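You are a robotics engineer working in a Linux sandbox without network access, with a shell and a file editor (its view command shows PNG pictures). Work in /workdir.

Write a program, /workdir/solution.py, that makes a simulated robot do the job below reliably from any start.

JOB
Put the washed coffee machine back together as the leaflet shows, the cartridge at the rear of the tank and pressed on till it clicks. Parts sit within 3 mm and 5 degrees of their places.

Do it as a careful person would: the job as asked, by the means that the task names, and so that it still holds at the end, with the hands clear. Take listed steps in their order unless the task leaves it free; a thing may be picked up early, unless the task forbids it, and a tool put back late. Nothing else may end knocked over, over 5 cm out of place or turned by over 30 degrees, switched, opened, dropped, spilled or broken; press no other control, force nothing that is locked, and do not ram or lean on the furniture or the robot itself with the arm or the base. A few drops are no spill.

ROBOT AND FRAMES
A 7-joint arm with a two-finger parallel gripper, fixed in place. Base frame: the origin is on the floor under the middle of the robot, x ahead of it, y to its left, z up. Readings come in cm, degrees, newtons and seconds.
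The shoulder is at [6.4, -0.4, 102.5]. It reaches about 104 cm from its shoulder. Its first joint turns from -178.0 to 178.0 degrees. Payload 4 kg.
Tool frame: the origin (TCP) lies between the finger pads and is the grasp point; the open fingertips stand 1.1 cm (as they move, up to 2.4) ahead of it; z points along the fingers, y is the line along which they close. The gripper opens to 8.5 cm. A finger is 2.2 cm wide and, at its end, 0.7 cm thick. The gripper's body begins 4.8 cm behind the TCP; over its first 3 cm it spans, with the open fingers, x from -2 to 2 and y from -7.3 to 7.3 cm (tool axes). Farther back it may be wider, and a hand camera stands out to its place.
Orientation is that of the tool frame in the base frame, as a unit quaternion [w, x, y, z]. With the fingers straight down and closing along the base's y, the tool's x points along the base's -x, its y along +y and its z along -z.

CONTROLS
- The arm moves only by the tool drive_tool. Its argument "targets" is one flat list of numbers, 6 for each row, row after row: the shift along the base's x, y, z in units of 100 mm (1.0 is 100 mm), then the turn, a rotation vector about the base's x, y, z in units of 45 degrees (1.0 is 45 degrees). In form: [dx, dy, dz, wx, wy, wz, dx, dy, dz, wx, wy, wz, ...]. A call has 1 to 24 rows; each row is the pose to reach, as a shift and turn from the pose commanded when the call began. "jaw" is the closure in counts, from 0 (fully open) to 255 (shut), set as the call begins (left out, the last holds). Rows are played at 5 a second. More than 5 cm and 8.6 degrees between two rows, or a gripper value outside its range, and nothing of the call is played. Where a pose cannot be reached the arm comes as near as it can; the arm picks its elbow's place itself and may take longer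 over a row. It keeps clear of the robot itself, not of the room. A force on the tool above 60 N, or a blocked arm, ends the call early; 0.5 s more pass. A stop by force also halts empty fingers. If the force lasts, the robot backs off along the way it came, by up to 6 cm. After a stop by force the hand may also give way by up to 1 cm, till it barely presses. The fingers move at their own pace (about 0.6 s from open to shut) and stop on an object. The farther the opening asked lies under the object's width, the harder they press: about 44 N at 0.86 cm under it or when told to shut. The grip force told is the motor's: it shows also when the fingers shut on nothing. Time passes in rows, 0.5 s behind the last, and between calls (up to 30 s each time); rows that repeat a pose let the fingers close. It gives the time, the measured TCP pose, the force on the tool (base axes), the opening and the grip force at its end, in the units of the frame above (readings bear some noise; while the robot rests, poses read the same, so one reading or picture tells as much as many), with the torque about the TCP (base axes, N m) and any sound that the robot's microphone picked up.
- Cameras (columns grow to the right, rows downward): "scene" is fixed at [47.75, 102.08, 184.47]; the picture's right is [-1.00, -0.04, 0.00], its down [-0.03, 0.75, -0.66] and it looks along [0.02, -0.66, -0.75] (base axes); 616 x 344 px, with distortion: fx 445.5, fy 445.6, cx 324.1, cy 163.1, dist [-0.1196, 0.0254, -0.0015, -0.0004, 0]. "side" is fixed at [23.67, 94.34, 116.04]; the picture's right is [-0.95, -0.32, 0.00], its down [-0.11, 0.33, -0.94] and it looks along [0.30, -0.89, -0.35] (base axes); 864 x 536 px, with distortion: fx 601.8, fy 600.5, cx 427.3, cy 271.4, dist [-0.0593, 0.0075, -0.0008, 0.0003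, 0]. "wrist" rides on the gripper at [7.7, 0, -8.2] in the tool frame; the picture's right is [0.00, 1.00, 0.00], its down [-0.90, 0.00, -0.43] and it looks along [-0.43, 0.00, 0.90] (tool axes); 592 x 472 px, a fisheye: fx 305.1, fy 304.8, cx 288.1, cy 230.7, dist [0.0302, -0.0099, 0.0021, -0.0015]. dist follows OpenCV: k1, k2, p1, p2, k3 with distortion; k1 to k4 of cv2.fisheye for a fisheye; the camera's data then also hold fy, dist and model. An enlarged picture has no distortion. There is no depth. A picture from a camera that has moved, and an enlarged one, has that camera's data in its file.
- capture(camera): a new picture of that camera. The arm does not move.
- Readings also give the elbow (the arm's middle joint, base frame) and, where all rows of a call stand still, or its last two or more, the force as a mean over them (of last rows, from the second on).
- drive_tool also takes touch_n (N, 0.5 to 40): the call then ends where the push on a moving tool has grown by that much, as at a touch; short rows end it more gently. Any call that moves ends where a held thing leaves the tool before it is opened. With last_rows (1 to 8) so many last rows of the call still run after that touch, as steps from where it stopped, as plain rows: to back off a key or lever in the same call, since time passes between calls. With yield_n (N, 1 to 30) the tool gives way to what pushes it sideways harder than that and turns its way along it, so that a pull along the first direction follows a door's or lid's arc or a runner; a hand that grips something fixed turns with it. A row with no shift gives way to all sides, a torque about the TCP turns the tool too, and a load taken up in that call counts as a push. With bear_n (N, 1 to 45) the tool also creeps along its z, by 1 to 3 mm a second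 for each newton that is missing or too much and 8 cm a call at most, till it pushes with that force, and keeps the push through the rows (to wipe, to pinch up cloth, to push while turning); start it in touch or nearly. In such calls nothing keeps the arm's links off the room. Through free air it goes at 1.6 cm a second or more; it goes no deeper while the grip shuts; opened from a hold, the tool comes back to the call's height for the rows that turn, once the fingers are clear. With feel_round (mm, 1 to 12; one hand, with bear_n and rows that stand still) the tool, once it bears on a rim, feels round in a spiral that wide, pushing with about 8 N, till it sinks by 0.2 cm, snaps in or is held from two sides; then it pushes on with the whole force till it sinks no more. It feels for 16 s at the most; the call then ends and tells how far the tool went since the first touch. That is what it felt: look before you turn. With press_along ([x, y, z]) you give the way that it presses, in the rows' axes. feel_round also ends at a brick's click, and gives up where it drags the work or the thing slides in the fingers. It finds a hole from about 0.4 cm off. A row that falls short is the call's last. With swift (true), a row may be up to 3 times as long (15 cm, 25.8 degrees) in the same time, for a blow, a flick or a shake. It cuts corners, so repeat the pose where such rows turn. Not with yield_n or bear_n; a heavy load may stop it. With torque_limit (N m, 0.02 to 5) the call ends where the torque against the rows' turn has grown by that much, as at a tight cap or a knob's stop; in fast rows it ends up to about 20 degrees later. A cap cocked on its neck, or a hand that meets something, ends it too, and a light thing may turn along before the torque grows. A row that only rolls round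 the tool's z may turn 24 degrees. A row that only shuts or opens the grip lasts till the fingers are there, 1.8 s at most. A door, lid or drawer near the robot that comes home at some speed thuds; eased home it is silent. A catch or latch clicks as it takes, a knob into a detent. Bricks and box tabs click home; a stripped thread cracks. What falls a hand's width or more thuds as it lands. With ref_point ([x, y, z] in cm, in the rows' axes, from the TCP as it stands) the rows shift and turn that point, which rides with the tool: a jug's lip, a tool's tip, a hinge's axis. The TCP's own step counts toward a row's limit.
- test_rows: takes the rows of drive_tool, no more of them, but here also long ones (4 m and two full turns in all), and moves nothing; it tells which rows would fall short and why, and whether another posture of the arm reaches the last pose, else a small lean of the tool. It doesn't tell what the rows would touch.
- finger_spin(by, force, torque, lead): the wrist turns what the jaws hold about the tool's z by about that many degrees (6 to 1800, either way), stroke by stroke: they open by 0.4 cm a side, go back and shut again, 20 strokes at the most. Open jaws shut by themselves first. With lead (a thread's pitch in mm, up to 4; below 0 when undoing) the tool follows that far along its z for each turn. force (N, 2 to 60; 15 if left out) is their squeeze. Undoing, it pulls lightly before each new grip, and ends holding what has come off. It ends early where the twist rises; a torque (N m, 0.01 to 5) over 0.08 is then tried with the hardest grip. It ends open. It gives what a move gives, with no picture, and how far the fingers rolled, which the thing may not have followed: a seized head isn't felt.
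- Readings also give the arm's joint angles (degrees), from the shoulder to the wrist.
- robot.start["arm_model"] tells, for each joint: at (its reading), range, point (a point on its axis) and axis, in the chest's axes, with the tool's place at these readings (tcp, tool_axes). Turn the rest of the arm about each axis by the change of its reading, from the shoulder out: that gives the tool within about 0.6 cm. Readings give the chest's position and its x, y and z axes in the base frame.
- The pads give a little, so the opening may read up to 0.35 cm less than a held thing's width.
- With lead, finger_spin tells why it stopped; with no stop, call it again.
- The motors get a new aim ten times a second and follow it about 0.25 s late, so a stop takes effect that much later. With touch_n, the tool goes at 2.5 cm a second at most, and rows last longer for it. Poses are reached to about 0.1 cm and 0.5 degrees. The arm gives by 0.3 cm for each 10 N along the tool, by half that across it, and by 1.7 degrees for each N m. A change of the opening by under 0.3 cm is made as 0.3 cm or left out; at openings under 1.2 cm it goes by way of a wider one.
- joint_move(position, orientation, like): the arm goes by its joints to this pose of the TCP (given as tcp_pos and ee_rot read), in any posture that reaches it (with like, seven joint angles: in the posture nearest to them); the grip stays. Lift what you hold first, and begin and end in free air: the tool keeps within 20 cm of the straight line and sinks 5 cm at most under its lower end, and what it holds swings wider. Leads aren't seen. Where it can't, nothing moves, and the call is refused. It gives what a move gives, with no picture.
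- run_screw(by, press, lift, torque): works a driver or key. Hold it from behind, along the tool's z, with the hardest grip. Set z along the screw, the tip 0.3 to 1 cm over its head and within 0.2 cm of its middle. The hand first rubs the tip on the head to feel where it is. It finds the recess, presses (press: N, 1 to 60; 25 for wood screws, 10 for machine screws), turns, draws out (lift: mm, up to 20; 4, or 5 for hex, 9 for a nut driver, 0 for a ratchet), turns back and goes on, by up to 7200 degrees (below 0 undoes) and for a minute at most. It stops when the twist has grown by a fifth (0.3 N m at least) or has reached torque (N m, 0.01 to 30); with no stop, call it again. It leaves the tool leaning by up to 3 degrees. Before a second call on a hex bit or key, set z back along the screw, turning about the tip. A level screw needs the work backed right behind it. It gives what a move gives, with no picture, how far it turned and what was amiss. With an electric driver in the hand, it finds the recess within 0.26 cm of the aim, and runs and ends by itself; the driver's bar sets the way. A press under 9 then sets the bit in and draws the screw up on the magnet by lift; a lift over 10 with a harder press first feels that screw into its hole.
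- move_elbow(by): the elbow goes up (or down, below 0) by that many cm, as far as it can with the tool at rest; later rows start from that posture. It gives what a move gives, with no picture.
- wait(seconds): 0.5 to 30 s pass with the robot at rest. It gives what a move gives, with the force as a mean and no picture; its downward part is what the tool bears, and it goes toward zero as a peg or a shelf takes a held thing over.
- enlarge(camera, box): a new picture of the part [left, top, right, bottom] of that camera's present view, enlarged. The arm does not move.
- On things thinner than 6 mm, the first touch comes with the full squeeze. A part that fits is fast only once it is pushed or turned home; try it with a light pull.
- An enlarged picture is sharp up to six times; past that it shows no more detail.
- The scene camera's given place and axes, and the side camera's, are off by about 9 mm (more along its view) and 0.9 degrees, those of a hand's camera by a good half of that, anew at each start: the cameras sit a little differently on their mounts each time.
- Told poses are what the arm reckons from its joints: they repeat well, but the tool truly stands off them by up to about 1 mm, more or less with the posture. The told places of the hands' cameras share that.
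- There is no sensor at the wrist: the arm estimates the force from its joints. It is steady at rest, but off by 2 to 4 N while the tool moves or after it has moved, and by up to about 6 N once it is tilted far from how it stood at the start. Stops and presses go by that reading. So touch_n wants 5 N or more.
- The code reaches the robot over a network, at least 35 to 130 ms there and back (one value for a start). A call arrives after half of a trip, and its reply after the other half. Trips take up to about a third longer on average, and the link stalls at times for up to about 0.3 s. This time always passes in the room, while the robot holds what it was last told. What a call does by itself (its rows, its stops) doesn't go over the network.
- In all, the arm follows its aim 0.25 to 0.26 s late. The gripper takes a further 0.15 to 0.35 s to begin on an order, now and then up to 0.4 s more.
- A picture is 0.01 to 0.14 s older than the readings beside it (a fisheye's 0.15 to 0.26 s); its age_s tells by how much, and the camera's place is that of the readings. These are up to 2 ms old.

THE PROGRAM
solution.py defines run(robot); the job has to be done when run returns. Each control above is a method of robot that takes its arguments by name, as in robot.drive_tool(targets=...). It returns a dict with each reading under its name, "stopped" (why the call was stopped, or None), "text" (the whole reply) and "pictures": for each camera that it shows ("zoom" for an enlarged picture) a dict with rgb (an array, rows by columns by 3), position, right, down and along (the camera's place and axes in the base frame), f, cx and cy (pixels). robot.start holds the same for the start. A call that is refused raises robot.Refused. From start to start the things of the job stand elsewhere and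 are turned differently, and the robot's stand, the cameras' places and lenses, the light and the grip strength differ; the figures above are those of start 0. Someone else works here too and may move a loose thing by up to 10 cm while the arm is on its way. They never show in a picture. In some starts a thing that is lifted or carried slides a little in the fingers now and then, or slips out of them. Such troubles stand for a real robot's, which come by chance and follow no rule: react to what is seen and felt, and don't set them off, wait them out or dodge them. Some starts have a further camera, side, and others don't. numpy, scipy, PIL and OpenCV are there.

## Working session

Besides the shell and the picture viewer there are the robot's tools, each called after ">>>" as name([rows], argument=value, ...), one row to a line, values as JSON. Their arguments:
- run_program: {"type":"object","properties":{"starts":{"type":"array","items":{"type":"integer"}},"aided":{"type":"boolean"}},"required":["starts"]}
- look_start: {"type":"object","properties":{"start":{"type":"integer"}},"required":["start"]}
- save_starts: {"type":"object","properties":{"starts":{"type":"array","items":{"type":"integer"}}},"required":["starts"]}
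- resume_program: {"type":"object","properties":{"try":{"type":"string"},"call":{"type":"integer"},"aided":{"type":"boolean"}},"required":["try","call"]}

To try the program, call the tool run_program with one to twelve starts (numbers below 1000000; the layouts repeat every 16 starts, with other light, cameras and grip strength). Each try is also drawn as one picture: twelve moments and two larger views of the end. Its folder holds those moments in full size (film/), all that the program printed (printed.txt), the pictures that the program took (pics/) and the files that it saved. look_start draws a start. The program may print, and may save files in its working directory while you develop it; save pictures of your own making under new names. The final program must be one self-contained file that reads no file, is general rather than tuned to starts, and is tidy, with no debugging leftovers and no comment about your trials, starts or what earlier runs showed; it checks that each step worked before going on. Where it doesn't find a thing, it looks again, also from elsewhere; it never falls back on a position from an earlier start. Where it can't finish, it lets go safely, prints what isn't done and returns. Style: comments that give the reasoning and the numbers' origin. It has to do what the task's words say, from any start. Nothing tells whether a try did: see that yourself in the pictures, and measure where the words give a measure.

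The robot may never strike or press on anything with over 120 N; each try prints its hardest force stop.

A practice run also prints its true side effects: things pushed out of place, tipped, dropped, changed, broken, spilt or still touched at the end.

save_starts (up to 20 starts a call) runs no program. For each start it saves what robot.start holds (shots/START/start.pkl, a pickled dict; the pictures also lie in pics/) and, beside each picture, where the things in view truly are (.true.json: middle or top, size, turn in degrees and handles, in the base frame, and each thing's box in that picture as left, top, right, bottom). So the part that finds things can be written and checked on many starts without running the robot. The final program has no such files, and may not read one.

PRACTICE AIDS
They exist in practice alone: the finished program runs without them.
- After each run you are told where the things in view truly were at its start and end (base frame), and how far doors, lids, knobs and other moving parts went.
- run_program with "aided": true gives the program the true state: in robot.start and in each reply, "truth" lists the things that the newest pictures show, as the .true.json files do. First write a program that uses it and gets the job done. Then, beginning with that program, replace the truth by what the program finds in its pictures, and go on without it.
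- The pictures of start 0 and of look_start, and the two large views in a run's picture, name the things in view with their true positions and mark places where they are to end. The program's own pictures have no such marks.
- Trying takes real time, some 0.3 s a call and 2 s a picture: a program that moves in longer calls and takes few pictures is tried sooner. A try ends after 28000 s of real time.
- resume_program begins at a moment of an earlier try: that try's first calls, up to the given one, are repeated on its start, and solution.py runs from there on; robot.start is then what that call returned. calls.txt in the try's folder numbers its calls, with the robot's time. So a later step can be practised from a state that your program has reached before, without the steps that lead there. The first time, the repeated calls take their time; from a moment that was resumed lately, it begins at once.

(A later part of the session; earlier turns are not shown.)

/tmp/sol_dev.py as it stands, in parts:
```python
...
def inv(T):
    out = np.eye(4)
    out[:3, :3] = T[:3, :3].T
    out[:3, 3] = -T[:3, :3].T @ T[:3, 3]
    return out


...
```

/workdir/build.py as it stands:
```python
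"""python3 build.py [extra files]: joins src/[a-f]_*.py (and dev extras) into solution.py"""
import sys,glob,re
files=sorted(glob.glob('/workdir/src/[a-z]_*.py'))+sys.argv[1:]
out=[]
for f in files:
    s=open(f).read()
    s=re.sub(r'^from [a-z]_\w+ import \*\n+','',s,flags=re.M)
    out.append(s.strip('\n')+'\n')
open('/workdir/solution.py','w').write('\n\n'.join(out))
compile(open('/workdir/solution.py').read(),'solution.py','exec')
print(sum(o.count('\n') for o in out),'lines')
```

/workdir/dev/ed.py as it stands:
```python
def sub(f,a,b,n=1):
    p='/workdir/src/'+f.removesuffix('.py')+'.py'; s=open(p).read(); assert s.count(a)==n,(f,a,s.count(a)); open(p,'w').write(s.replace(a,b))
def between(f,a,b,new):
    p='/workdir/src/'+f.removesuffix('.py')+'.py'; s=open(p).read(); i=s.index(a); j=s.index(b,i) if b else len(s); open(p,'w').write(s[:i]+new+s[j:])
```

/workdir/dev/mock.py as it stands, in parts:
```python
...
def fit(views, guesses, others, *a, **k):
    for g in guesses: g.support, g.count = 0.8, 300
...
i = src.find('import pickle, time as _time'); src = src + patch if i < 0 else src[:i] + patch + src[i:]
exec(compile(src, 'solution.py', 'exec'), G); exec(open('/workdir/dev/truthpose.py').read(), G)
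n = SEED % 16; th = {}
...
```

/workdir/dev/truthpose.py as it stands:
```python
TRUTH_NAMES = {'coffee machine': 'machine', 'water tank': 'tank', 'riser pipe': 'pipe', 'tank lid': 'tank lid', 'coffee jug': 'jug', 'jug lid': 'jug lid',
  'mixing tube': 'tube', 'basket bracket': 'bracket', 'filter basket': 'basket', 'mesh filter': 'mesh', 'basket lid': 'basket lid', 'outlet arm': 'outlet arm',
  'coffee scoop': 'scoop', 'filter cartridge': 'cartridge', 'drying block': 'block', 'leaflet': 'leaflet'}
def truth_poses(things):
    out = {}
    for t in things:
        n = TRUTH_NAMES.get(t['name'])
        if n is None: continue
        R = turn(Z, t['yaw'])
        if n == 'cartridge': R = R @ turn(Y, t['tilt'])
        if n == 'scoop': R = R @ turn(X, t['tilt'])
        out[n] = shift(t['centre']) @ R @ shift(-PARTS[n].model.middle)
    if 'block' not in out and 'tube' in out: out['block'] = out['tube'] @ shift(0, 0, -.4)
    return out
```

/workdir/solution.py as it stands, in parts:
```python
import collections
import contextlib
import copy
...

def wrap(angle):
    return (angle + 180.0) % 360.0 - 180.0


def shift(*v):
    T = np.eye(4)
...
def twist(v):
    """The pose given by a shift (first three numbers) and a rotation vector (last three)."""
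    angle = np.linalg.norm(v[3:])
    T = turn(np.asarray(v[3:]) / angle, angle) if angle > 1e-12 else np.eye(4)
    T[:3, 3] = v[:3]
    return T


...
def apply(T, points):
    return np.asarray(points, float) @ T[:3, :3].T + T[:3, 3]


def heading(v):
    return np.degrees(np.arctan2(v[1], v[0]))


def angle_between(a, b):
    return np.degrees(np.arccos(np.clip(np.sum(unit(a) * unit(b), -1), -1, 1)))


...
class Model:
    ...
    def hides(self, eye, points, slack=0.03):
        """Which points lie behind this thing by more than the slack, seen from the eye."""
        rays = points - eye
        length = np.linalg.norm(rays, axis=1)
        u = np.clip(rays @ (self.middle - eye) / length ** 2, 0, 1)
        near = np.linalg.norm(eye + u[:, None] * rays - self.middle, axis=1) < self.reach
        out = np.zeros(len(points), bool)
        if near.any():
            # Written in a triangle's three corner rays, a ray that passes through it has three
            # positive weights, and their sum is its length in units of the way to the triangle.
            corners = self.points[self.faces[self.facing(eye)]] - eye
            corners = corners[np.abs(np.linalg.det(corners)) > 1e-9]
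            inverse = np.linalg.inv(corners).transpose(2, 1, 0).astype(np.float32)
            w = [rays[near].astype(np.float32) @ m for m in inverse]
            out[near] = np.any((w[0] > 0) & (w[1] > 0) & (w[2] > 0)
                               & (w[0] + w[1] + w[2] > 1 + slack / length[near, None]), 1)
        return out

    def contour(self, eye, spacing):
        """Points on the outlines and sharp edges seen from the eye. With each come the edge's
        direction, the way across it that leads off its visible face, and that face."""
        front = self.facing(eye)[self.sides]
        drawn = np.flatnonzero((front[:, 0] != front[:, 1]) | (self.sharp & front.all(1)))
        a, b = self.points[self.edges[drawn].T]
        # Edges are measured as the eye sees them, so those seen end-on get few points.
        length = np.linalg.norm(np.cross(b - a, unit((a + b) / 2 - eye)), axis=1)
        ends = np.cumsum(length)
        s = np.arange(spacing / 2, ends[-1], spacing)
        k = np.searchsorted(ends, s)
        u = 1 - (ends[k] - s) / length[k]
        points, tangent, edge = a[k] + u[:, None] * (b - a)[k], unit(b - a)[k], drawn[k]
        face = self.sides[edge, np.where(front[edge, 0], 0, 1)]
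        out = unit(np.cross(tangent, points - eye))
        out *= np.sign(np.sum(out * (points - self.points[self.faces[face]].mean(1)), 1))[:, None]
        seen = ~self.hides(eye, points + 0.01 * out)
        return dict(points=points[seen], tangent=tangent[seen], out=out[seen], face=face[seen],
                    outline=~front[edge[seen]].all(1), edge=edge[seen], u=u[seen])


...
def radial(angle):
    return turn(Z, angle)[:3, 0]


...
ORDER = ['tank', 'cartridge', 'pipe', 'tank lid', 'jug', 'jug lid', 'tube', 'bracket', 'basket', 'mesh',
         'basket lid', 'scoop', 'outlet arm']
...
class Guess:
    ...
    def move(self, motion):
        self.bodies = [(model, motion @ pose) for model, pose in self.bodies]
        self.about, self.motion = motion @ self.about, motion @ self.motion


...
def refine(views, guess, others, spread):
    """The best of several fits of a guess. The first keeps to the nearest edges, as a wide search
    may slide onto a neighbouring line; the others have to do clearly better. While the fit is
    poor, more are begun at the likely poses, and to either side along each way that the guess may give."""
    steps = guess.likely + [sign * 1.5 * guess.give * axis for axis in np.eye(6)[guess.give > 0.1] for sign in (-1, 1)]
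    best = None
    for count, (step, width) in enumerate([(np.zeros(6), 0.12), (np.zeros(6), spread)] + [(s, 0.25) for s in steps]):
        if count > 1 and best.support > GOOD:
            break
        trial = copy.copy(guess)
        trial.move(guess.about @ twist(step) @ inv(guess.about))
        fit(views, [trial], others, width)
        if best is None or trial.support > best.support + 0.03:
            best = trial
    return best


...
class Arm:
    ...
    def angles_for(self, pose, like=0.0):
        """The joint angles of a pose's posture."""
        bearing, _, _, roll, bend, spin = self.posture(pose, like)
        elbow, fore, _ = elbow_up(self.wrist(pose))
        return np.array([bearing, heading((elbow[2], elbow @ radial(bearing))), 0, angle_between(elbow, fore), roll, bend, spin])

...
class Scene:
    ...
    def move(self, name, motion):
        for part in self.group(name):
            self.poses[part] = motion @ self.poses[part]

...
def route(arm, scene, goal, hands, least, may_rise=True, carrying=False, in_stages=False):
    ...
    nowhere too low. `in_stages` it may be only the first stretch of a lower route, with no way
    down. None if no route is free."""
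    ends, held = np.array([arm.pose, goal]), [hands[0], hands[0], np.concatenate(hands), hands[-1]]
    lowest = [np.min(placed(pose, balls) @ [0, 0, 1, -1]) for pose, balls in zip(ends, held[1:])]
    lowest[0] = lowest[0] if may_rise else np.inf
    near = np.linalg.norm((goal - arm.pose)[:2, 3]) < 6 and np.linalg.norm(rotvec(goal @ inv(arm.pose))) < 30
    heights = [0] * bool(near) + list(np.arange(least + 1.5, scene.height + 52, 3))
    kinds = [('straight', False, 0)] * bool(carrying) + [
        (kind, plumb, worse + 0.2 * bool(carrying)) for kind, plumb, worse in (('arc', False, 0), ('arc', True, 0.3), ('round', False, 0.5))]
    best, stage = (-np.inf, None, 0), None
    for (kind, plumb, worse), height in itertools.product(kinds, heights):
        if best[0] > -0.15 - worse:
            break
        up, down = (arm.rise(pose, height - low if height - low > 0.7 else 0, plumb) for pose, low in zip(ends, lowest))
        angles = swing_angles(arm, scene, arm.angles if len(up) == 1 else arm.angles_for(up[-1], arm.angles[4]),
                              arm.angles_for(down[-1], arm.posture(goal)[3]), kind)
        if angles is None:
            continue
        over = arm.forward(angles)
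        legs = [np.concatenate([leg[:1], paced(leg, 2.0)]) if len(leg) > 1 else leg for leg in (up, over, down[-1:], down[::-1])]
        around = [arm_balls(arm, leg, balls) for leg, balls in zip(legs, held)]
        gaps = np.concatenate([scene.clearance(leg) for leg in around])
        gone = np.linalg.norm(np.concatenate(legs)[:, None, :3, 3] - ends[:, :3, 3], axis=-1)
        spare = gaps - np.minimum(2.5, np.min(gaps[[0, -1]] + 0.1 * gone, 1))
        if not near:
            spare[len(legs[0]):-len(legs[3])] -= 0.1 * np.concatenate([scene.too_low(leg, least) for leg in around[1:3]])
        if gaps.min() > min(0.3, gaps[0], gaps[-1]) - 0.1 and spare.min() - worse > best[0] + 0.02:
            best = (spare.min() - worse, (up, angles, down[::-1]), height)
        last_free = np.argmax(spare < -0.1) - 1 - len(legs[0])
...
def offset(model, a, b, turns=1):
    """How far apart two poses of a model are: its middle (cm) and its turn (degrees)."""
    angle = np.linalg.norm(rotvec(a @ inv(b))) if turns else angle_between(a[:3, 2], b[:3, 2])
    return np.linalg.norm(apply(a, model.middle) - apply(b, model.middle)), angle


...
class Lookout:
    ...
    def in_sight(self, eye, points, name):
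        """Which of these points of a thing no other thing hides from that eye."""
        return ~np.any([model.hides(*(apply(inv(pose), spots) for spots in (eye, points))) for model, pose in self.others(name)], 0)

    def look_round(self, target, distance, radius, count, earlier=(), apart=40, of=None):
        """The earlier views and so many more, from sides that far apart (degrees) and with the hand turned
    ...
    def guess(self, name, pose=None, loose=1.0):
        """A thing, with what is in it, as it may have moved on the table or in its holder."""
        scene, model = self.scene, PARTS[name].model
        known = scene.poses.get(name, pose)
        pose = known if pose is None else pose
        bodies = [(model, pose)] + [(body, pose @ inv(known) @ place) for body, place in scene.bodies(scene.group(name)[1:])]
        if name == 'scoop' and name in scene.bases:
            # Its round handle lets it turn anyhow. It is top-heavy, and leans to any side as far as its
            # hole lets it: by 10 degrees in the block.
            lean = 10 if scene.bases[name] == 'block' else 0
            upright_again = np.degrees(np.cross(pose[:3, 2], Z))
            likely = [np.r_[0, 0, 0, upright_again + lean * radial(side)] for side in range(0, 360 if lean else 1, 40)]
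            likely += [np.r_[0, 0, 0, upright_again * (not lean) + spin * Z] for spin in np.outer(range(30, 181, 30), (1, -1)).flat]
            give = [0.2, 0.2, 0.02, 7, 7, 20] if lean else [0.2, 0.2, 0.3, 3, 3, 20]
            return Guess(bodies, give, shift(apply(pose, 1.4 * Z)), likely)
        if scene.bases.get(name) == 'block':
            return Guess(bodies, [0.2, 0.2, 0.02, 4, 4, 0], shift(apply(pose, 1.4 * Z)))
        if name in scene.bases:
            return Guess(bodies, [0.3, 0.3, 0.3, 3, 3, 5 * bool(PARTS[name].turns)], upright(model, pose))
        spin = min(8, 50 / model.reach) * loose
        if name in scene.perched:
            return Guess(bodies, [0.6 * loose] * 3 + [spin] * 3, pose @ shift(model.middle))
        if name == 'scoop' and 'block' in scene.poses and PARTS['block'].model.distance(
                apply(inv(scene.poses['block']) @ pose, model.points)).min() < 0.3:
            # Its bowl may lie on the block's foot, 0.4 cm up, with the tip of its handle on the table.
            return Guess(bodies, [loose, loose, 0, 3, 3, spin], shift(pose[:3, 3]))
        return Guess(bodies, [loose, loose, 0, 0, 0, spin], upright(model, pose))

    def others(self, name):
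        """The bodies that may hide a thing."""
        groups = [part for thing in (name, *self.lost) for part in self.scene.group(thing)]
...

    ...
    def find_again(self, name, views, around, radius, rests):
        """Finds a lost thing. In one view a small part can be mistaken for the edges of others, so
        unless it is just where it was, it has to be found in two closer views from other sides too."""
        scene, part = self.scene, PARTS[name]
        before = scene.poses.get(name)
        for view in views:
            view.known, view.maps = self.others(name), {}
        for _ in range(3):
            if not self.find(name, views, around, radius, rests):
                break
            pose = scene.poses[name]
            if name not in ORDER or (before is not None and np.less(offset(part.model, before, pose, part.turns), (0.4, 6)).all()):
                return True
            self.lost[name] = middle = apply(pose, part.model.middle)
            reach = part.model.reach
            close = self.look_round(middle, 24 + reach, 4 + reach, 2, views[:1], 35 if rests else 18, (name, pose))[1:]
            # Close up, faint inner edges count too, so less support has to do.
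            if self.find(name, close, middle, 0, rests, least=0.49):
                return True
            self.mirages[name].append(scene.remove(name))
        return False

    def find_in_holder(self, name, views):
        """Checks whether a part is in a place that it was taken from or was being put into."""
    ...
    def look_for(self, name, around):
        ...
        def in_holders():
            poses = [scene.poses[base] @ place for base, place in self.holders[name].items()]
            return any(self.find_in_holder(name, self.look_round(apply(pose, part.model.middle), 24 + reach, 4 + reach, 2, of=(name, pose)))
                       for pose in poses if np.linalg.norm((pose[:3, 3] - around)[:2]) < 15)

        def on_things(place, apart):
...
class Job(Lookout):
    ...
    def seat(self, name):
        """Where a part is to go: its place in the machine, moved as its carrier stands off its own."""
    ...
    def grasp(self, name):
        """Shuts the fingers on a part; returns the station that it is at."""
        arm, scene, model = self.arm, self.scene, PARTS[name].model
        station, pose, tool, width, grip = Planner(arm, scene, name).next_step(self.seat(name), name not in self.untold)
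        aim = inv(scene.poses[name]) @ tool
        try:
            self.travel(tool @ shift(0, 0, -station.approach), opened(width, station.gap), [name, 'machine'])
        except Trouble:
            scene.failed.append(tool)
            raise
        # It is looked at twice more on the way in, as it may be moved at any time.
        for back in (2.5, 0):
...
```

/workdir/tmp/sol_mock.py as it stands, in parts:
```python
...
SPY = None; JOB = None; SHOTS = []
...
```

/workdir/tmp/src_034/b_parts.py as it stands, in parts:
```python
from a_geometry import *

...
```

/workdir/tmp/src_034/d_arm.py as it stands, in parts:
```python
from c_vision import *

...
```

```bash
cd /workdir; cat > tmp/e2.py <<'EOF'
import sys; sys.path.insert(0,'/workdir/dev')
from ed import *
sub('a_geometry','import collections\n','''"""Puts the coffee machine back together, in the order of its leaflet.

Each part has a model of simple solids, whose edges are fitted to the wrist camera's pictures to
tell where the part is. A grip is chosen that suits both that place and the part's seat. The part
is lined up over its seat by sight, lowered by feel and looked at again before the next is taken.
What has slipped or been moved is looked for anew.
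"""
import collections
''')
sub('a_geometry','''def wrap(angle):
    return (angle + 180.0) % 360.0 - 180.0


''','')
sub('a_geometry','np.linalg.inv(corners)','inv(corners)')
sub('a_geometry','''face=face[seen],
                    outline=~front[edge[seen]].all(1), edge=edge[seen], u=u[seen])''','face=face[seen])')
sub('c_vision','''        trial = copy.copy(guess)
        trial.move(guess.about @ twist(step) @ inv(guess.about))
        fit(views, [trial], others, width)
        if best is None or trial.support > best.support + 0.03:
            best = trial
''','''        rival = copy.copy(guess)
        rival.move(guess.about @ twist(step) @ inv(guess.about))
        fit(views, [rival], others, width)
        if best is None or rival.support > best.support + 0.03:
            best = rival
''')
sub('h_job','station, pose, tool, width, grip = Planner','station, _, tool, width, grip = Planner')
sub('d_arm','''        return np.array([bearing, heading((elbow[2], elbow @ radial(bearing))), 0, angle_between(elbow, fore), roll, bend, spin])''',
'''        pitch = heading((elbow[2], elbow @ radial(bearing)))
        return np.array([bearing, pitch, 0, angle_between(elbow, fore), roll, bend, spin])''')
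sub('e_scene','''        (kind, plumb, worse + 0.2 * bool(carrying)) for kind, plumb, worse in (('arc', False, 0), ('arc', True, 0.3), ('round', False, 0.5))]''',
'''        (kind, plumb, worse + 0.2 * bool(carrying))
        for kind, plumb, worse in (('arc', False, 0), ('arc', True, 0.3), ('round', False, 0.5))]''')
sub('e_scene','''if len(leg) > 1 else leg for leg in (up, over, down[-1:], down[::-1])]''','''if len(leg) > 1 else leg
                for leg in (up, over, down[-1:], down[::-1])]''')
sub('g_look','''for spots in (eye, points))) for model, pose in self.others(name)], 0)''','''for spots in (eye, points)))
                        for model, pose in self.others(name)], 0)''')
sub('g_look','''+ spin * Z] for spin in np.outer(range(30, 181, 30), (1, -1)).flat]''','''+ spin * Z]
                       for spin in np.outer(range(30, 181, 30), (1, -1)).flat]''')
sub('g_look','''            if name not in ORDER or (before is not None and np.less(offset(part.model, before, pose, part.turns), (0.4, 6)).all()):
''','''            stayed = before is not None and np.less(offset(part.model, before, pose, part.turns), (0.4, 6)).all()
            if stayed or name not in ORDER:
''')
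sub('g_look','''            return any(self.find_in_holder(name, self.look_round(apply(pose, part.model.middle), 24 + reach, 4 + reach, 2, of=(name, pose)))
                       for pose in poses if np.linalg.norm((pose[:3, 3] - around)[:2]) < 15)
''','''            close = (self.look_round(apply(pose, part.model.middle), 24 + reach, 4 + reach, 2, of=(name, pose))
                     for pose in poses if np.linalg.norm((pose[:3, 3] - around)[:2]) < 15)
            return any(self.find_in_holder(name, pair) for pair in close)
''')
EOF
python3 tmp/e2.py && grep -n "\['outline'\]\|\['edge'\]\|\['u'\]" dev/mock.py dev/spy.py dev/truthpose.py; ./mocks 2 3; cat tmp/mocks.txt; python3 build.py; diff tmp/sol_034.py solution.py
```

```text
3:       1 3 calls 331 pics 155 sim 718 real 50
2:       1 2 calls 328 pics 155 sim 714 real 55
2580 lines
0a1,7
> """Puts the coffee machine back together, in the order of its leaflet.
> 
> Each part has a model of simple solids, whose edges are fitted to the wrist camera's pictures to
> tell where the part is. A grip is chosen that suits both that place and the part's seat. The part
> is lined up over its seat by sight, lowered by feel and looked at again before the next is taken.
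> What has slipped or been moved is looked for anew.
> """
25,28d31
< def wrap(angle):
<     return (angle + 180.0) % 360.0 - 180.0
< 
< 
217c220
<             inverse = np.linalg.inv(corners).transpose(2, 1, 0).astype(np.float32)
---
>             inverse = inv(corners).transpose(2, 1, 0).astype(np.float32)
240,241c243
<         return dict(points=points[seen], tangent=tangent[seen], out=out[seen], face=face[seen],
<                     outline=~front[edge[seen]].all(1), edge=edge[seen], u=u[seen])
---
>         return dict(points=points[seen], tangent=tangent[seen], out=out[seen], face=face[seen])
758,762c760,764
<         trial = copy.copy(guess)
<         trial.move(guess.about @ twist(step) @ inv(guess.about))
<         fit(views, [trial], others, width)
<         if best is None or trial.support > best.support + 0.03:
<             best = trial
---
>         rival = copy.copy(guess)
>         rival.move(guess.about @ twist(step) @ inv(guess.about))
>         fit(views, [rival], others, width)
>         if best is None or rival.support > best.support + 0.03:
>             best = rival
1089c1091,1092
<         return np.array([bearing, heading((elbow[2], elbow @ radial(bearing))), 0, angle_between(elbow, fore), roll, bend, spin])
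---
>         pitch = heading((elbow[2], elbow @ radial(bearing)))
>         return np.array([bearing, pitch, 0, angle_between(elbow, fore), roll, bend, spin])
1323c1326,1327
<         (kind, plumb, worse + 0.2 * bool(carrying)) for kind, plumb, worse in (('arc', False, 0), ('arc', True, 0.3), ('round', False, 0.5))]
---
>         (kind, plumb, worse + 0.2 * bool(carrying))
>         for kind, plumb, worse in (('arc', False, 0), ('arc', True, 0.3), ('round', False, 0.5))]
1334c1338,1339
<         legs = [np.concatenate([leg[:1], paced(leg, 2.0)]) if len(leg) > 1 else leg for leg in (up, over, down[-1:], down[::-1])]
---
>         legs = [np.concatenate([leg[:1], paced(leg, 2.0)]) if len(leg) > 1 else leg
>                 for leg in (up, over, down[-1:], down[::-1])]
1791c1796,1797
<         return ~np.any([model.hides(*(apply(inv(pose), spots) for spots in (eye, points))) for model, pose in self.others(name)], 0)
---
>         return ~np.any([model.hides(*(apply(inv(pose), spots) for spots in (eye, points)))
>                         for model, pose in self.others(name)], 0)
1835c1841,1842
<             likely += [np.r_[0, 0, 0, upright_again * (not lean) + spin * Z] for spin in np.outer(range(30, 181, 30), (1, -1)).flat]
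---
>             likely += [np.r_[0, 0, 0, upright_again * (not lean) + spin * Z]
>                        for spin in np.outer(range(30, 181, 30), (1, -1)).flat]
1924c1931,1932
<             if name not in ORDER or (before is not None and np.less(offset(part.model, before, pose, part.turns), (0.4, 6)).all()):
---
>             stayed = before is not None and np.less(offset(part.model, before, pose, part.turns), (0.4, 6)).all()
>             if stayed or name not in ORDER:
2096,2097c2104,2106
<             return any(self.find_in_holder(name, self.look_round(apply(pose, part.model.middle), 24 + reach, 4 + reach, 2, of=(name, pose)))
<                        for pose in poses if np.linalg.norm((pose[:3, 3] - around)[:2]) < 15)
---
>             close = (self.look_round(apply(pose, part.model.middle), 24 + reach, 4 + reach, 2, of=(name, pose))
>                      for pose in poses if np.linalg.norm((pose[:3, 3] - around)[:2]) < 15)
>             return any(self.find_in_holder(name, pair) for pair in close)
2238c2247
<         station, pose, tool, width, grip = Planner(arm, scene, name).next_step(self.seat(name), name not in self.untold)
---
>         station, _, tool, width, grip = Planner(arm, scene, name).next_step(self.seat(name), name not in self.untold)
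```

```bash
cd /workdir; cp solution.py tmp/sol_035.py; rm -rf tmp/src_035; cp -r src tmp/src_035; grep -c "SPY" solution.py
```

```text
0
```

>>> run_program(starts=[2020,2021,2022,2023,2024,2025,2026,2027,2028,2031])

```text
start 2020: the program ran to its end; ended at 1014 s after 526 calls; force stops 0; side effects: none; picture: runs/035_start2020/film.png
truly, at the start (base frame, cm): coffee machine middle [68.0, 15.1, 82.5], turned -95.0 degrees; water tank middle [66.5, 40.1, 79.0], turned -86.0 degrees; riser pipe middle [46.9, 47.5, 80.2], turned -95.0 degrees; tank lid middle [67.2, 52.3, 75.2], turned -22.0 degrees; coffee jug middle [71.0, -6.4, 78.0], turned -90.0 degrees; jug lid middle [72.2, -24.0, 75.1], turned 141.0 degrees; mixing tube middle [46.4, 40.5, 78.6], turned -95.0 degrees; basket bracket middle [48.0, 1.4, 75.4], turned -88.0 degrees; filter basket middle [46.2, -16.8, 77.0], turned -128.0 degrees; mesh filter middle [58.5, -6.0, 76.3], turned -103.0 degrees; basket lid middle [59.5, -18.1, 75.8], turned -81.0 degrees; outlet arm middle [50.1, 18.6, 75.2], turned -62.0 degrees; coffee scoop middle [51.0, 46.5, 75.0], turned -11.0 degrees; filter cartridge middle [49.6, 62.5, 75.3], turned 122.0 degrees; drying block middle [46.4, 40.5, 75.6], turned -95.0 degrees
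truly, at the end (base frame, cm): coffee machine middle [68.0, 15.1, 82.5], turned -95.0 degrees; water tank middle [68.7, 23.6, 90.0], turned -95.0 degrees; riser pipe middle [68.7, 23.6, 91.2], turned 175.0 degrees; tank lid middle [68.7, 23.6, 95.6], turned -95.0 degrees; coffee jug middle [67.4, 8.2, 80.6], turned -95.0 degrees; jug lid middle [67.5, 10.1, 85.0], turned -130.0 degrees; mixing tube middle [67.5, 10.2, 82.8], turned 100.0 degrees; basket bracket middle [67.8, 12.5, 89.3], turned -95.0 degrees; filter basket middle [67.5, 10.2, 90.2], turned -86.0 degrees; mesh filter middle [67.5, 10.2, 90.0], turned 57.0 degrees; basket lid middle [67.5, 10.2, 94.5], turned 20.0 degrees; outlet arm middle [68.2, 16.9, 97.0], turned -95.0 degrees; coffee scoop middle [63.0, 17.7, 81.2], turned -95.0 degrees; filter cartridge middle [71.9, 23.3, 89.8], turned -164.0 degrees
truly, parts that move: microwave start button slides from 0 (shut) to 2 (open) mm: -0 at the start, -0 to -0 on the way, -0 at the end
The coffee machine is together again.

start 2021: the program ran to its end; ended at 1102 s after 591 calls; force stops 0; side effects: none; picture: runs/035_start2021/film.png
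truly, at the start (base frame, cm): coffee machine middle [54.5, 1.5, 82.5], turned -90.0 degrees; water tank middle [61.8, 20.2, 79.0], turned 82.0 degrees; riser pipe middle [36.3, 34.7, 80.2], turned -93.0 degrees; tank lid middle [68.9, 32.4, 75.2], turned 2.0 degrees; coffee jug middle [62.4, -20.2, 78.0], turned -93.0 degrees; jug lid middle [62.5, -33.7, 75.1], turned -101.0 degrees; mixing tube middle [36.0, 27.8, 78.6], turned -93.0 degrees; basket bracket middle [41.3, -12.5, 75.4], turned -87.0 degrees; filter basket middle [37.2, -38.5, 77.0], turned 12.0 degrees; mesh filter middle [67.1, -47.3, 76.3], turned -128.0 degrees; basket lid middle [49.9, -28.6, 75.8], turned -77.0 degrees; outlet arm middle [37.9, 6.5, 75.2], turned -15.0 degrees; coffee scoop middle [66.6, 3.0, 74.9], turned 23.0 degrees; filter cartridge middle [46.9, 23.0, 75.3], turned 79.0 degrees; drying block middle [36.0, 27.8, 75.6], turned -93.0 degrees; microwave start button middle [55.9, 76.0, 95.9], slid to -0.0 (shut 0.0, open 0.2)
truly, at the end (base frame, cm): coffee machine middle [54.3, 1.8, 82.5], turned -91.0 degrees; water tank middle [54.4, 10.2, 90.0], turned -91.0 degrees; riser pipe middle [54.4, 10.3, 91.2], turned -89.0 degrees; tank lid middle [54.3, 10.3, 95.6], turned 89.0 degrees; coffee jug middle [54.2, -5.1, 80.6], turned -91.0 degrees; jug lid middle [54.3, -3.1, 85.0], turned 108.0 degrees; mixing tube middle [54.3, -3.1, 82.8], turned -91.0 degrees; basket bracket middle [54.3, -0.8, 89.3], turned -91.0 degrees; filter basket middle [54.2, -3.1, 90.2], turned 93.0 degrees; mesh filter middle [54.3, -3.1, 90.0], turned -12.0 degrees; basket lid middle [54.2, -3.1, 94.5], turned -69.0 degrees; outlet arm middle [54.3, 3.6, 97.0], turned -91.0 degrees; coffee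 scoop middle [49.2, 4.0, 81.2], turned -93.0 degrees; filter cartridge middle [57.6, 10.2, 89.7], turned -175.0 degrees
truly, parts that move: microwave start button slides from 0 (shut) to 2 (open) mm: -0 at the start, -0 to -0 on the way, -0 at the end
Trying again: the tank stops 0.6 cm short.
Trying again: the tank lid is not where it was.
Trying again: the tank lid has slipped out of the fingers.
Trying again: the scoop has slipped out of the fingers.
The coffee machine is together again.

start 2022: the program ran to its end; ended at 1099 s after 565 calls; force stops 0; side effects: none; picture: runs/035_start2022/film.png
truly, at the start (base frame, cm): coffee machine middle [67.3, 10.4, 82.5], turned 92.0 degrees; water tank middle [83.9, 12.7, 79.0], turned -13.0 degrees; riser pipe middle [49.9, 41.8, 80.2], turned -96.0 degrees; tank lid middle [86.4, 30.0, 75.2], turned -83.0 degrees; coffee jug middle [75.8, -11.3, 78.0], turned -78.0 degrees; jug lid middle [67.5, -42.5, 75.1], turned -105.0 degrees; mixing tube middle [49.2, 34.8, 78.6], turned -96.0 degrees; basket bracket middle [54.0, -11.6, 75.4], turned -92.0 degrees; filter basket middle [49.6, -31.3, 77.0], turned 144.0 degrees; mesh filter middle [64.2, -9.7, 76.3], turned 85.0 degrees; basket lid middle [67.5, -25.7, 75.8], turned 170.0 degrees; outlet arm middle [51.5, 10.5, 75.2], turned -134.0 degrees; coffee scoop middle [54.0, 20.8, 74.9], turned -62.0 degrees; filter cartridge middle [64.6, 35.7, 75.3], turned 75.0 degrees
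truly, at the end (base frame, cm): coffee machine middle [67.3, 10.4, 82.5], turned 92.0 degrees; water tank middle [67.5, 1.9, 90.0], turned 91.0 degrees; riser pipe middle [67.5, 2.0, 91.2], turned 171.0 degrees; tank lid middle [67.5, 1.9, 95.6], turned -89.0 degrees; coffee jug middle [67.1, 17.3, 80.6], turned 92.0 degrees; jug lid middle [67.1, 15.4, 85.0], turned -10.0 degrees; mixing tube middle [67.1, 15.4, 82.8], turned -117.0 degrees; basket bracket middle [67.2, 13.0, 89.3], turned 92.0 degrees; filter basket middle [67.1, 15.4, 90.2], turned 163.0 degrees; mesh filter middle [67.2, 15.5, 90.0], turned 27.0 degrees; basket lid middle [67.1, 15.4, 94.5], turned -100.0 degrees; outlet arm middle [67.3, 8.7, 97.0], turned 92.0 degrees; coffee scoop middle [72.5, 8.4, 81.2], turned 91.0 degrees; filter cartridge middle [64.3, 1.9, 89.7], turned -161.0 degrees
truly, parts that move: microwave start button slides from 0 (shut) to 2 (open) mm: -0 at the start, -0 to -0 on the way, -0 at the end
Trying again: the jug has slipped out of the fingers.
The outlet arm doesn't sit well and is set right.
The coffee machine is together again.

start 2023: the program ran to its end; ended at 1067 s after 569 calls; force stops 0; side effects: none; picture: runs/035_start2023/film.png
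truly, at the start (base frame, cm): coffee machine middle [50.3, 38.7, 82.5], turned -34.0 degrees; water tank middle [40.1, 59.4, 79.0], turned -155.0 degrees; riser pipe middle [15.1, 52.1, 80.2], turned -46.0 degrees; tank lid middle [27.6, 74.7, 75.2], turned 67.0 degrees; coffee jug middle [75.7, 29.1, 78.0], turned -43.0 degrees; jug lid middle [87.2, 16.7, 75.1], turned 92.0 degrees; mixing tube middle [20.0, 47.0, 78.6], turned -46.0 degrees; basket bracket middle [47.7, 16.2, 75.4], turned -49.0 degrees; filter basket middle [57.8, 2.3, 77.0], turned 85.0 degrees; mesh filter middle [64.9, 22.6, 76.3], turned 127.0 degrees; basket lid middle [74.7, 7.5, 75.8], turned -110.0 degrees; outlet arm middle [31.0, 27.3, 75.2], turned 137.0 degrees; coffee scoop middle [33.8, 31.9, 74.9], turned -133.0 degrees; filter cartridge middle [21.9, 58.7, 75.3], turned -112.0 degrees; drying block middle [20.0, 47.0, 75.6], turned -46.0 degrees
truly, at the end (base frame, cm): coffee machine middle [50.3, 38.8, 82.5], turned -34.0 degrees; water tank middle [43.3, 43.6, 90.0], turned -34.0 degrees; riser pipe middle [43.3, 43.6, 91.2], turned 146.0 degrees; tank lid middle [43.3, 43.6, 95.6], turned -34.0 degrees; coffee jug middle [56.1, 34.8, 80.6], turned -34.0 degrees; jug lid middle [54.4, 36.0, 85.0], turned 145.0 degrees; mixing tube middle [54.4, 36.0, 82.8], turned 130.0 degrees; basket bracket middle [52.5, 37.3, 89.3], turned -34.0 degrees; filter basket middle [54.4, 35.9, 90.2], turned -51.0 degrees; mesh filter middle [54.5, 35.7, 90.0], turned 153.0 degrees; basket lid middle [54.4, 35.8, 94.5], turned 86.0 degrees; outlet arm middle [48.8, 39.7, 97.0], turned -35.0 degrees; coffee scoop middle [45.6, 35.7, 81.3], turned -35.0 degrees; filter cartridge middle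 [45.1, 46.2, 89.7], turned -131.0 degrees
truly, parts that move: microwave start button slides from 0 (shut) to 2 (open) mm: -0 at the start, -0 to -0 on the way, -0 at the end
Trying again: the cartridge is not where it was.
The basket lid doesn't sit well and is set right.
The coffee machine is together again.

start 2024: the program ran to its end; ended at 354 s after 188 calls; force stops 0; side effects: none; picture: runs/035_start2024/film.png
truly, at the start (base frame, cm): coffee machine middle [61.1, 0.8, 82.5], turned -74.0 degrees; water tank middle [59.5, 23.9, 79.0], turned -176.0 degrees; riser pipe middle [44.8, 22.8, 80.2], turned -85.0 degrees; tank lid middle [75.7, 34.5, 75.2], turned -146.0 degrees; coffee jug middle [65.9, -22.5, 78.0], turned -94.0 degrees; jug lid middle [66.0, -35.0, 75.1], turned -90.0 degrees; mixing tube middle [45.4, 15.9, 78.6], turned -85.0 degrees; basket bracket middle [42.3, -3.2, 75.4], turned -91.0 degrees; filter basket middle [38.8, -26.5, 77.0], turned 29.0 degrees; mesh filter middle [61.4, -49.7, 76.3], turned 155.0 degrees; basket lid middle [53.1, -37.1, 75.8], turned -68.0 degrees; outlet arm middle [51.2, 44.0, 75.2], turned 120.0 degrees; coffee scoop middle [38.9, 39.9, 74.9], turned 151.0 degrees; filter cartridge middle [40.4, 33.2, 75.3], turned -104.0 degrees; drying block middle [45.4, 15.9, 75.6], turned -85.0 degrees
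truly, at the end (base frame, cm): coffee machine middle [61.1, 0.8, 82.5], turned -74.0 degrees; water tank middle [70.5, 23.5, 76.9], turned -40.0 degrees; riser pipe middle [44.8, 22.8, 80.2], turned -85.0 degrees; tank lid middle [75.7, 34.5, 75.2], turned -146.0 degrees; coffee jug middle [65.9, -22.5, 78.0], turned -94.0 degrees; jug lid middle [66.0, -35.0, 75.1], turned -90.0 degrees; mixing tube middle [45.4, 15.9, 78.6], turned -85.0 degrees; basket bracket middle [42.3, -3.2, 75.4], turned -91.0 degrees; filter basket middle [38.8, -26.5, 77.0], turned 29.0 degrees; mesh filter middle [61.4, -49.7, 76.3], turned 155.0 degrees; basket lid middle [53.1, -37.1, 75.8], turned -68.0 degrees; outlet arm middle [51.2, 44.0, 75.2], turned 120.0 degrees; coffee scoop middle [38.9, 39.9, 74.9], turned 151.0 degrees; filter cartridge middle [40.4, 33.2, 75.3], turned -104.0 degrees; drying block middle [45.4, 15.9, 75.6], turned -85.0 degrees
truly, parts that move: microwave start button slides from 0 (shut) to 2 (open) mm: -0 at the start, -0 to -0 on the way, -0 at the end
Trying again: the tank has slipped out of the fingers.
Trying again: no grip gets the tank to its place.
Trying again: no grip gets the tank to its place.
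Trying again: the fingers shut to 0.0 cm on the tank, not to 0.2.
Trying again: the fingers shut to 0.0 cm on the tank, not to 0.2.
Stopping: trying again is of no use.
Not done: tank, cartridge, pipe, tank lid, jug, jug lid, tube, bracket, basket, mesh, basket lid, scoop, outlet arm.

start 2025: the program ran to its end; ended at 1170 s after 574 calls; force stops 0; side effects: none; picture: runs/035_start2025/film.png
truly, at the start (base frame, cm): coffee machine middle [64.0, 2.1, 82.5], turned -80.0 degrees; water tank middle [63.4, 24.7, 79.0], turned 97.0 degrees; riser pipe middle [51.1, 34.0, 80.2], turned -89.0 degrees; tank lid middle [62.8, 35.5, 75.2], turned -61.0 degrees; coffee jug middle [72.3, -24.5, 78.0], turned 74.0 degrees; jug lid middle [52.4, -46.1, 75.1], turned -46.0 degrees; mixing tube middle [51.2, 27.0, 78.6], turned -89.0 degrees; basket bracket middle [47.6, -12.8, 75.4], turned -91.0 degrees; filter basket middle [46.1, -28.9, 77.0], turned -10.0 degrees; mesh filter middle [48.2, 7.4, 76.3], turned 147.0 degrees; basket lid middle [59.3, -30.9, 75.8], turned 94.0 degrees; outlet arm middle [42.8, 36.7, 75.2], turned 92.0 degrees; coffee scoop middle [76.3, 25.1, 74.9], turned 96.0 degrees; filter cartridge middle [61.1, 47.0, 75.3], turned -154.0 degrees; drying block middle [51.2, 27.0, 75.6], turned -89.0 degrees
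truly, at the end (base frame, cm): coffee machine middle [64.0, 2.1, 82.5], turned -80.0 degrees; water tank middle [62.5, 10.5, 90.0], turned -79.0 degrees; riser pipe middle [62.5, 10.4, 91.2], turned 101.0 degrees; tank lid middle [62.5, 10.5, 95.6], turned -79.0 degrees; coffee jug middle [65.3, -4.8, 80.6], turned -80.0 degrees; jug lid middle [64.9, -2.9, 85.0], turned 46.0 degrees; mixing tube middle [64.9, -2.9, 82.8], turned 85.0 degrees; basket bracket middle [64.4, -0.4, 89.3], turned -80.0 degrees; filter basket middle [64.8, -2.7, 90.2], turned 89.0 degrees; mesh filter middle [64.9, -2.8, 90.0], turned -40.0 degrees; basket lid middle [64.8, -2.8, 94.5], turned 105.0 degrees; outlet arm middle [63.6, 3.8, 97.0], turned -80.0 degrees; coffee scoop middle [58.5, 3.4, 81.2], turned -81.0 degrees; filter cartridge middle [65.6, 11.1, 89.8], turned -104.0 degrees
truly, parts that move: microwave start button slides from 0 (shut) to 2 (open) mm: -0 at the start, -0 to -0 on the way, -0 at the end
Trying again: the cartridge has slipped out of the fingers.
The coffee machine is together again.

start 2026: the program ran to its end; ended at 1105 s after 583 calls; force stops 0; side effects: none; picture: runs/035_start2026/film.png
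truly, at the start (base frame, cm): coffee machine middle [59.4, -6.3, 82.5], turned -92.0 degrees; water tank middle [59.0, 15.4, 79.0], turned -98.0 degrees; riser pipe middle [42.6, 33.8, 80.2], turned -98.0 degrees; tank lid middle [72.1, 30.9, 75.2], turned 95.0 degrees; coffee jug middle [63.6, -32.6, 78.0], turned -172.0 degrees; jug lid middle [66.9, -45.9, 75.1], turned -67.0 degrees; mixing tube middle [41.7, 26.9, 78.6], turned -98.0 degrees; basket bracket middle [40.5, -17.9, 75.4], turned -147.0 degrees; filter basket middle [44.6, -32.5, 77.0], turned -70.0 degrees; mesh filter middle [42.3, 1.2, 76.3], turned -84.0 degrees; basket lid middle [52.8, -45.2, 75.8], turned -96.0 degrees; outlet arm middle [75.8, 15.7, 75.2], turned 81.0 degrees; coffee scoop middle [49.8, 13.2, 74.9], turned -3.0 degrees; filter cartridge middle [65.9, 40.5, 75.3], turned -52.0 degrees; drying block middle [41.7, 26.9, 75.6], turned -98.0 degrees
truly, at the end (base frame, cm): coffee machine middle [59.4, -6.3, 82.5], turned -92.0 degrees; water tank middle [59.6, 2.2, 90.0], turned -92.0 degrees; riser pipe middle [59.6, 2.2, 91.2], turned -92.0 degrees; tank lid middle [59.7, 2.2, 95.6], turned 88.0 degrees; coffee jug middle [59.2, -13.3, 80.6], turned -92.0 degrees; jug lid middle [59.3, -11.4, 85.0], turned -50.0 degrees; mixing tube middle [59.2, -11.4, 82.8], turned 74.0 degrees; basket bracket middle [59.3, -8.9, 89.3], turned -92.0 degrees; filter basket middle [59.2, -11.3, 90.2], turned 16.0 degrees; mesh filter middle [59.3, -11.3, 90.0], turned -99.0 degrees; basket lid middle [59.2, -11.3, 94.5], turned 35.0 degrees; outlet arm middle [59.4, -4.6, 97.0], turned -92.0 degrees; coffee scoop middle [54.3, -4.0, 81.2], turned -92.0 degrees; filter cartridge middle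 [62.8, 2.1, 89.8], turned -156.0 degrees
truly, parts that move: microwave start button slides from 0 (shut) to 2 (open) mm: -0 at the start, -0 to -0 on the way, -0 at the end
Trying again: the cartridge has slipped out of the fingers.
Trying again: the jug is not where it was.
Trying again: the bracket has slipped out of the fingers.
The coffee machine is together again.

start 2027: the program ran to its end; ended at 1041 s after 535 calls; force stops 0; side effects: none; picture: runs/035_start2027/film.png
truly, at the start (base frame, cm): coffee machine middle [55.3, 41.6, 82.5], turned -49.0 degrees; water tank middle [39.2, 52.9, 79.0], turned 149.0 degrees; riser pipe middle [18.0, 51.6, 80.2], turned -40.0 degrees; tank lid middle [35.5, 70.0, 75.2], turned -26.0 degrees; coffee jug middle [77.2, 29.6, 78.0], turned -69.0 degrees; jug lid middle [84.6, 13.1, 75.1], turned 99.0 degrees; mixing tube middle [23.3, 47.1, 78.6], turned -40.0 degrees; basket bracket middle [47.3, 18.2, 75.4], turned -47.0 degrees; filter basket middle [59.3, 4.7, 77.0], turned -75.0 degrees; mesh filter middle [63.8, 20.8, 76.3], turned -63.0 degrees; basket lid middle [73.8, -4.2, 75.8], turned -175.0 degrees; outlet arm middle [36.6, 30.7, 75.2], turned -171.0 degrees; coffee scoop middle [6.9, 58.1, 74.9], turned 58.0 degrees; filter cartridge middle [15.4, 66.5, 75.3], turned -176.0 degrees
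truly, at the end (base frame, cm): coffee machine middle [55.3, 41.5, 82.5], turned -49.0 degrees; water tank middle [49.7, 47.9, 90.0], turned -49.0 degrees; riser pipe middle [49.7, 47.9, 91.2], turned -139.0 degrees; tank lid middle [49.7, 47.9, 95.6], turned -49.0 degrees; coffee jug middle [59.9, 36.3, 80.6], turned -50.0 degrees; jug lid middle [58.8, 37.8, 85.0], turned 66.0 degrees; mixing tube middle [58.7, 37.8, 82.8], turned -44.0 degrees; basket bracket middle [57.0, 39.6, 89.3], turned -49.0 degrees; filter basket middle [58.6, 37.9, 90.2], turned 149.0 degrees; mesh filter middle [58.6, 37.9, 90.0], turned -40.0 degrees; basket lid middle [58.7, 37.8, 94.5], turned -74.0 degrees; outlet arm middle [54.1, 42.8, 97.0], turned -48.0 degrees; coffee scoop middle [50.0, 39.9, 81.2], turned -49.0 degrees; filter cartridge middle [52.2, 50.0, 89.8], turned 13.0 degrees
truly, parts that move: microwave start button slides from 0 (shut) to 2 (open) mm: -0 at the start, -0 to -0 on the way, -0 at the end
The mesh doesn't sit well and is set right.
Not done: jug.

start 2028: the program ran to its end; ended at 1263 s after 675 calls; force stops 0; side effects: none; picture: runs/035_start2028/film.png
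truly, at the start (base frame, cm): coffee machine middle [67.9, 17.8, 82.5], turned -89.0 degrees; water tank middle [74.8, 36.7, 79.0], turned -98.0 degrees; riser pipe middle [50.2, 52.2, 80.2], turned -85.0 degrees; tank lid middle [65.5, 57.1, 75.2], turned 8.0 degrees; coffee jug middle [76.6, -3.3, 78.0], turned 8.0 degrees; jug lid middle [65.5, -34.3, 75.1], turned -176.0 degrees; mixing tube middle [50.9, 45.2, 78.6], turned -85.0 degrees; basket bracket middle [51.9, -0.4, 75.4], turned -91.0 degrees; filter basket middle [52.3, -19.1, 77.0], turned 108.0 degrees; mesh filter middle [63.0, -0.4, 76.3], turned -95.0 degrees; basket lid middle [72.4, -16.9, 75.8], turned -99.0 degrees; outlet arm middle [51.7, 23.2, 75.2], turned -140.0 degrees; coffee scoop middle [48.4, 35.6, 75.1], turned -166.0 degrees; filter cartridge middle [62.0, 42.1, 75.3], turned 67.0 degrees; drying block middle [50.9, 45.2, 75.6], turned -85.0 degrees
truly, at the end (base frame, cm): coffee machine middle [67.9, 17.8, 82.5], turned -89.0 degrees; water tank middle [67.7, 26.3, 90.0], turned -89.0 degrees; riser pipe middle [67.7, 26.3, 91.2], turned -179.0 degrees; tank lid middle [67.7, 26.3, 95.6], turned -89.0 degrees; coffee jug middle [68.1, 10.9, 80.6], turned -89.0 degrees; jug lid middle [68.0, 12.8, 85.0], turned 16.0 degrees; mixing tube middle [67.9, 12.9, 82.8], turned 91.0 degrees; basket bracket middle [68.0, 15.2, 89.3], turned -89.0 degrees; filter basket middle [68.0, 12.9, 90.2], turned -177.0 degrees; mesh filter middle [68.0, 12.9, 90.0], turned 65.0 degrees; basket lid middle [67.9, 12.8, 94.5], turned -23.0 degrees; outlet arm middle [67.8, 19.5, 97.0], turned -89.0 degrees; coffee scoop middle [62.7, 19.9, 81.2], turned -89.0 degrees; filter cartridge middle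 [70.9, 26.4, 89.7], turned -163.0 degrees
truly, parts that move: microwave start button slides from 0 (shut) to 2 (open) mm: -0 at the start, -0 to -0 on the way, -0 at the end
Trying again: the jug lid is not where it was.
The outlet arm doesn't sit well and is set right.
The coffee machine is together again.

start 2031: the program ran to its end; ended at 1199 s after 593 calls; force stops 0; side effects: none; picture: runs/035_start2031/film.png
truly, at the start (base frame, cm): coffee machine middle [79.1, 17.0, 82.5], turned -1.0 degrees; water tank middle [65.7, 32.5, 79.0], turned -149.0 degrees; riser pipe middle [50.7, 38.3, 80.2], turned -95.0 degrees; tank lid middle [71.3, 50.3, 75.2], turned -40.0 degrees; coffee jug middle [70.8, -20.9, 78.0], turned -67.0 degrees; jug lid middle [74.4, -40.6, 75.1], turned -56.0 degrees; mixing tube middle [50.1, 31.3, 78.6], turned -95.0 degrees; basket bracket middle [65.5, -0.7, 75.4], turned 20.0 degrees; filter basket middle [43.8, -12.1, 77.0], turned 35.0 degrees; mesh filter middle [57.5, -15.0, 76.3], turned -103.0 degrees; basket lid middle [52.7, -38.3, 75.8], turned 56.0 degrees; outlet arm middle [53.5, 8.3, 75.2], turned -98.0 degrees; coffee scoop middle [40.4, 20.0, 74.9], turned -49.0 degrees; filter cartridge middle [56.1, 51.5, 75.3], turned 101.0 degrees
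truly, at the end (base frame, cm): coffee machine middle [79.1, 17.0, 82.5], turned -1.0 degrees; water tank middle [70.5, 17.2, 90.0], turned -1.0 degrees; riser pipe middle [70.5, 17.2, 91.2], turned 179.0 degrees; tank lid middle [70.5, 17.2, 95.6], turned -1.0 degrees; coffee jug middle [86.0, 16.9, 80.6], turned -1.0 degrees; jug lid middle [84.1, 17.0, 85.0], turned 47.0 degrees; mixing tube middle [84.1, 16.9, 82.8], turned -60.0 degrees; basket bracket middle [81.7, 16.9, 89.3], turned -1.0 degrees; filter basket middle [84.1, 16.9, 90.2], turned -9.0 degrees; mesh filter middle [84.1, 16.9, 90.0], turned -133.0 degrees; basket lid middle [84.1, 16.9, 94.5], turned 114.0 degrees; outlet arm middle [77.3, 17.0, 97.0], turned -1.0 degrees; coffee scoop middle [76.8, 11.8, 81.2], turned -1.0 degrees; filter cartridge middle [70.6, 20.4, 89.7], turned -101.0 degrees; drying block middle [50.1, 31.3, 75.6], turned -95.0 degrees
truly, parts that move: microwave start button slides from 0 (shut) to 2 (open) mm: -0 at the start, -0 to -0 on the way, -0 at the end
Trying again: the basket lid is not where it was.
The coffee machine is together again.
```

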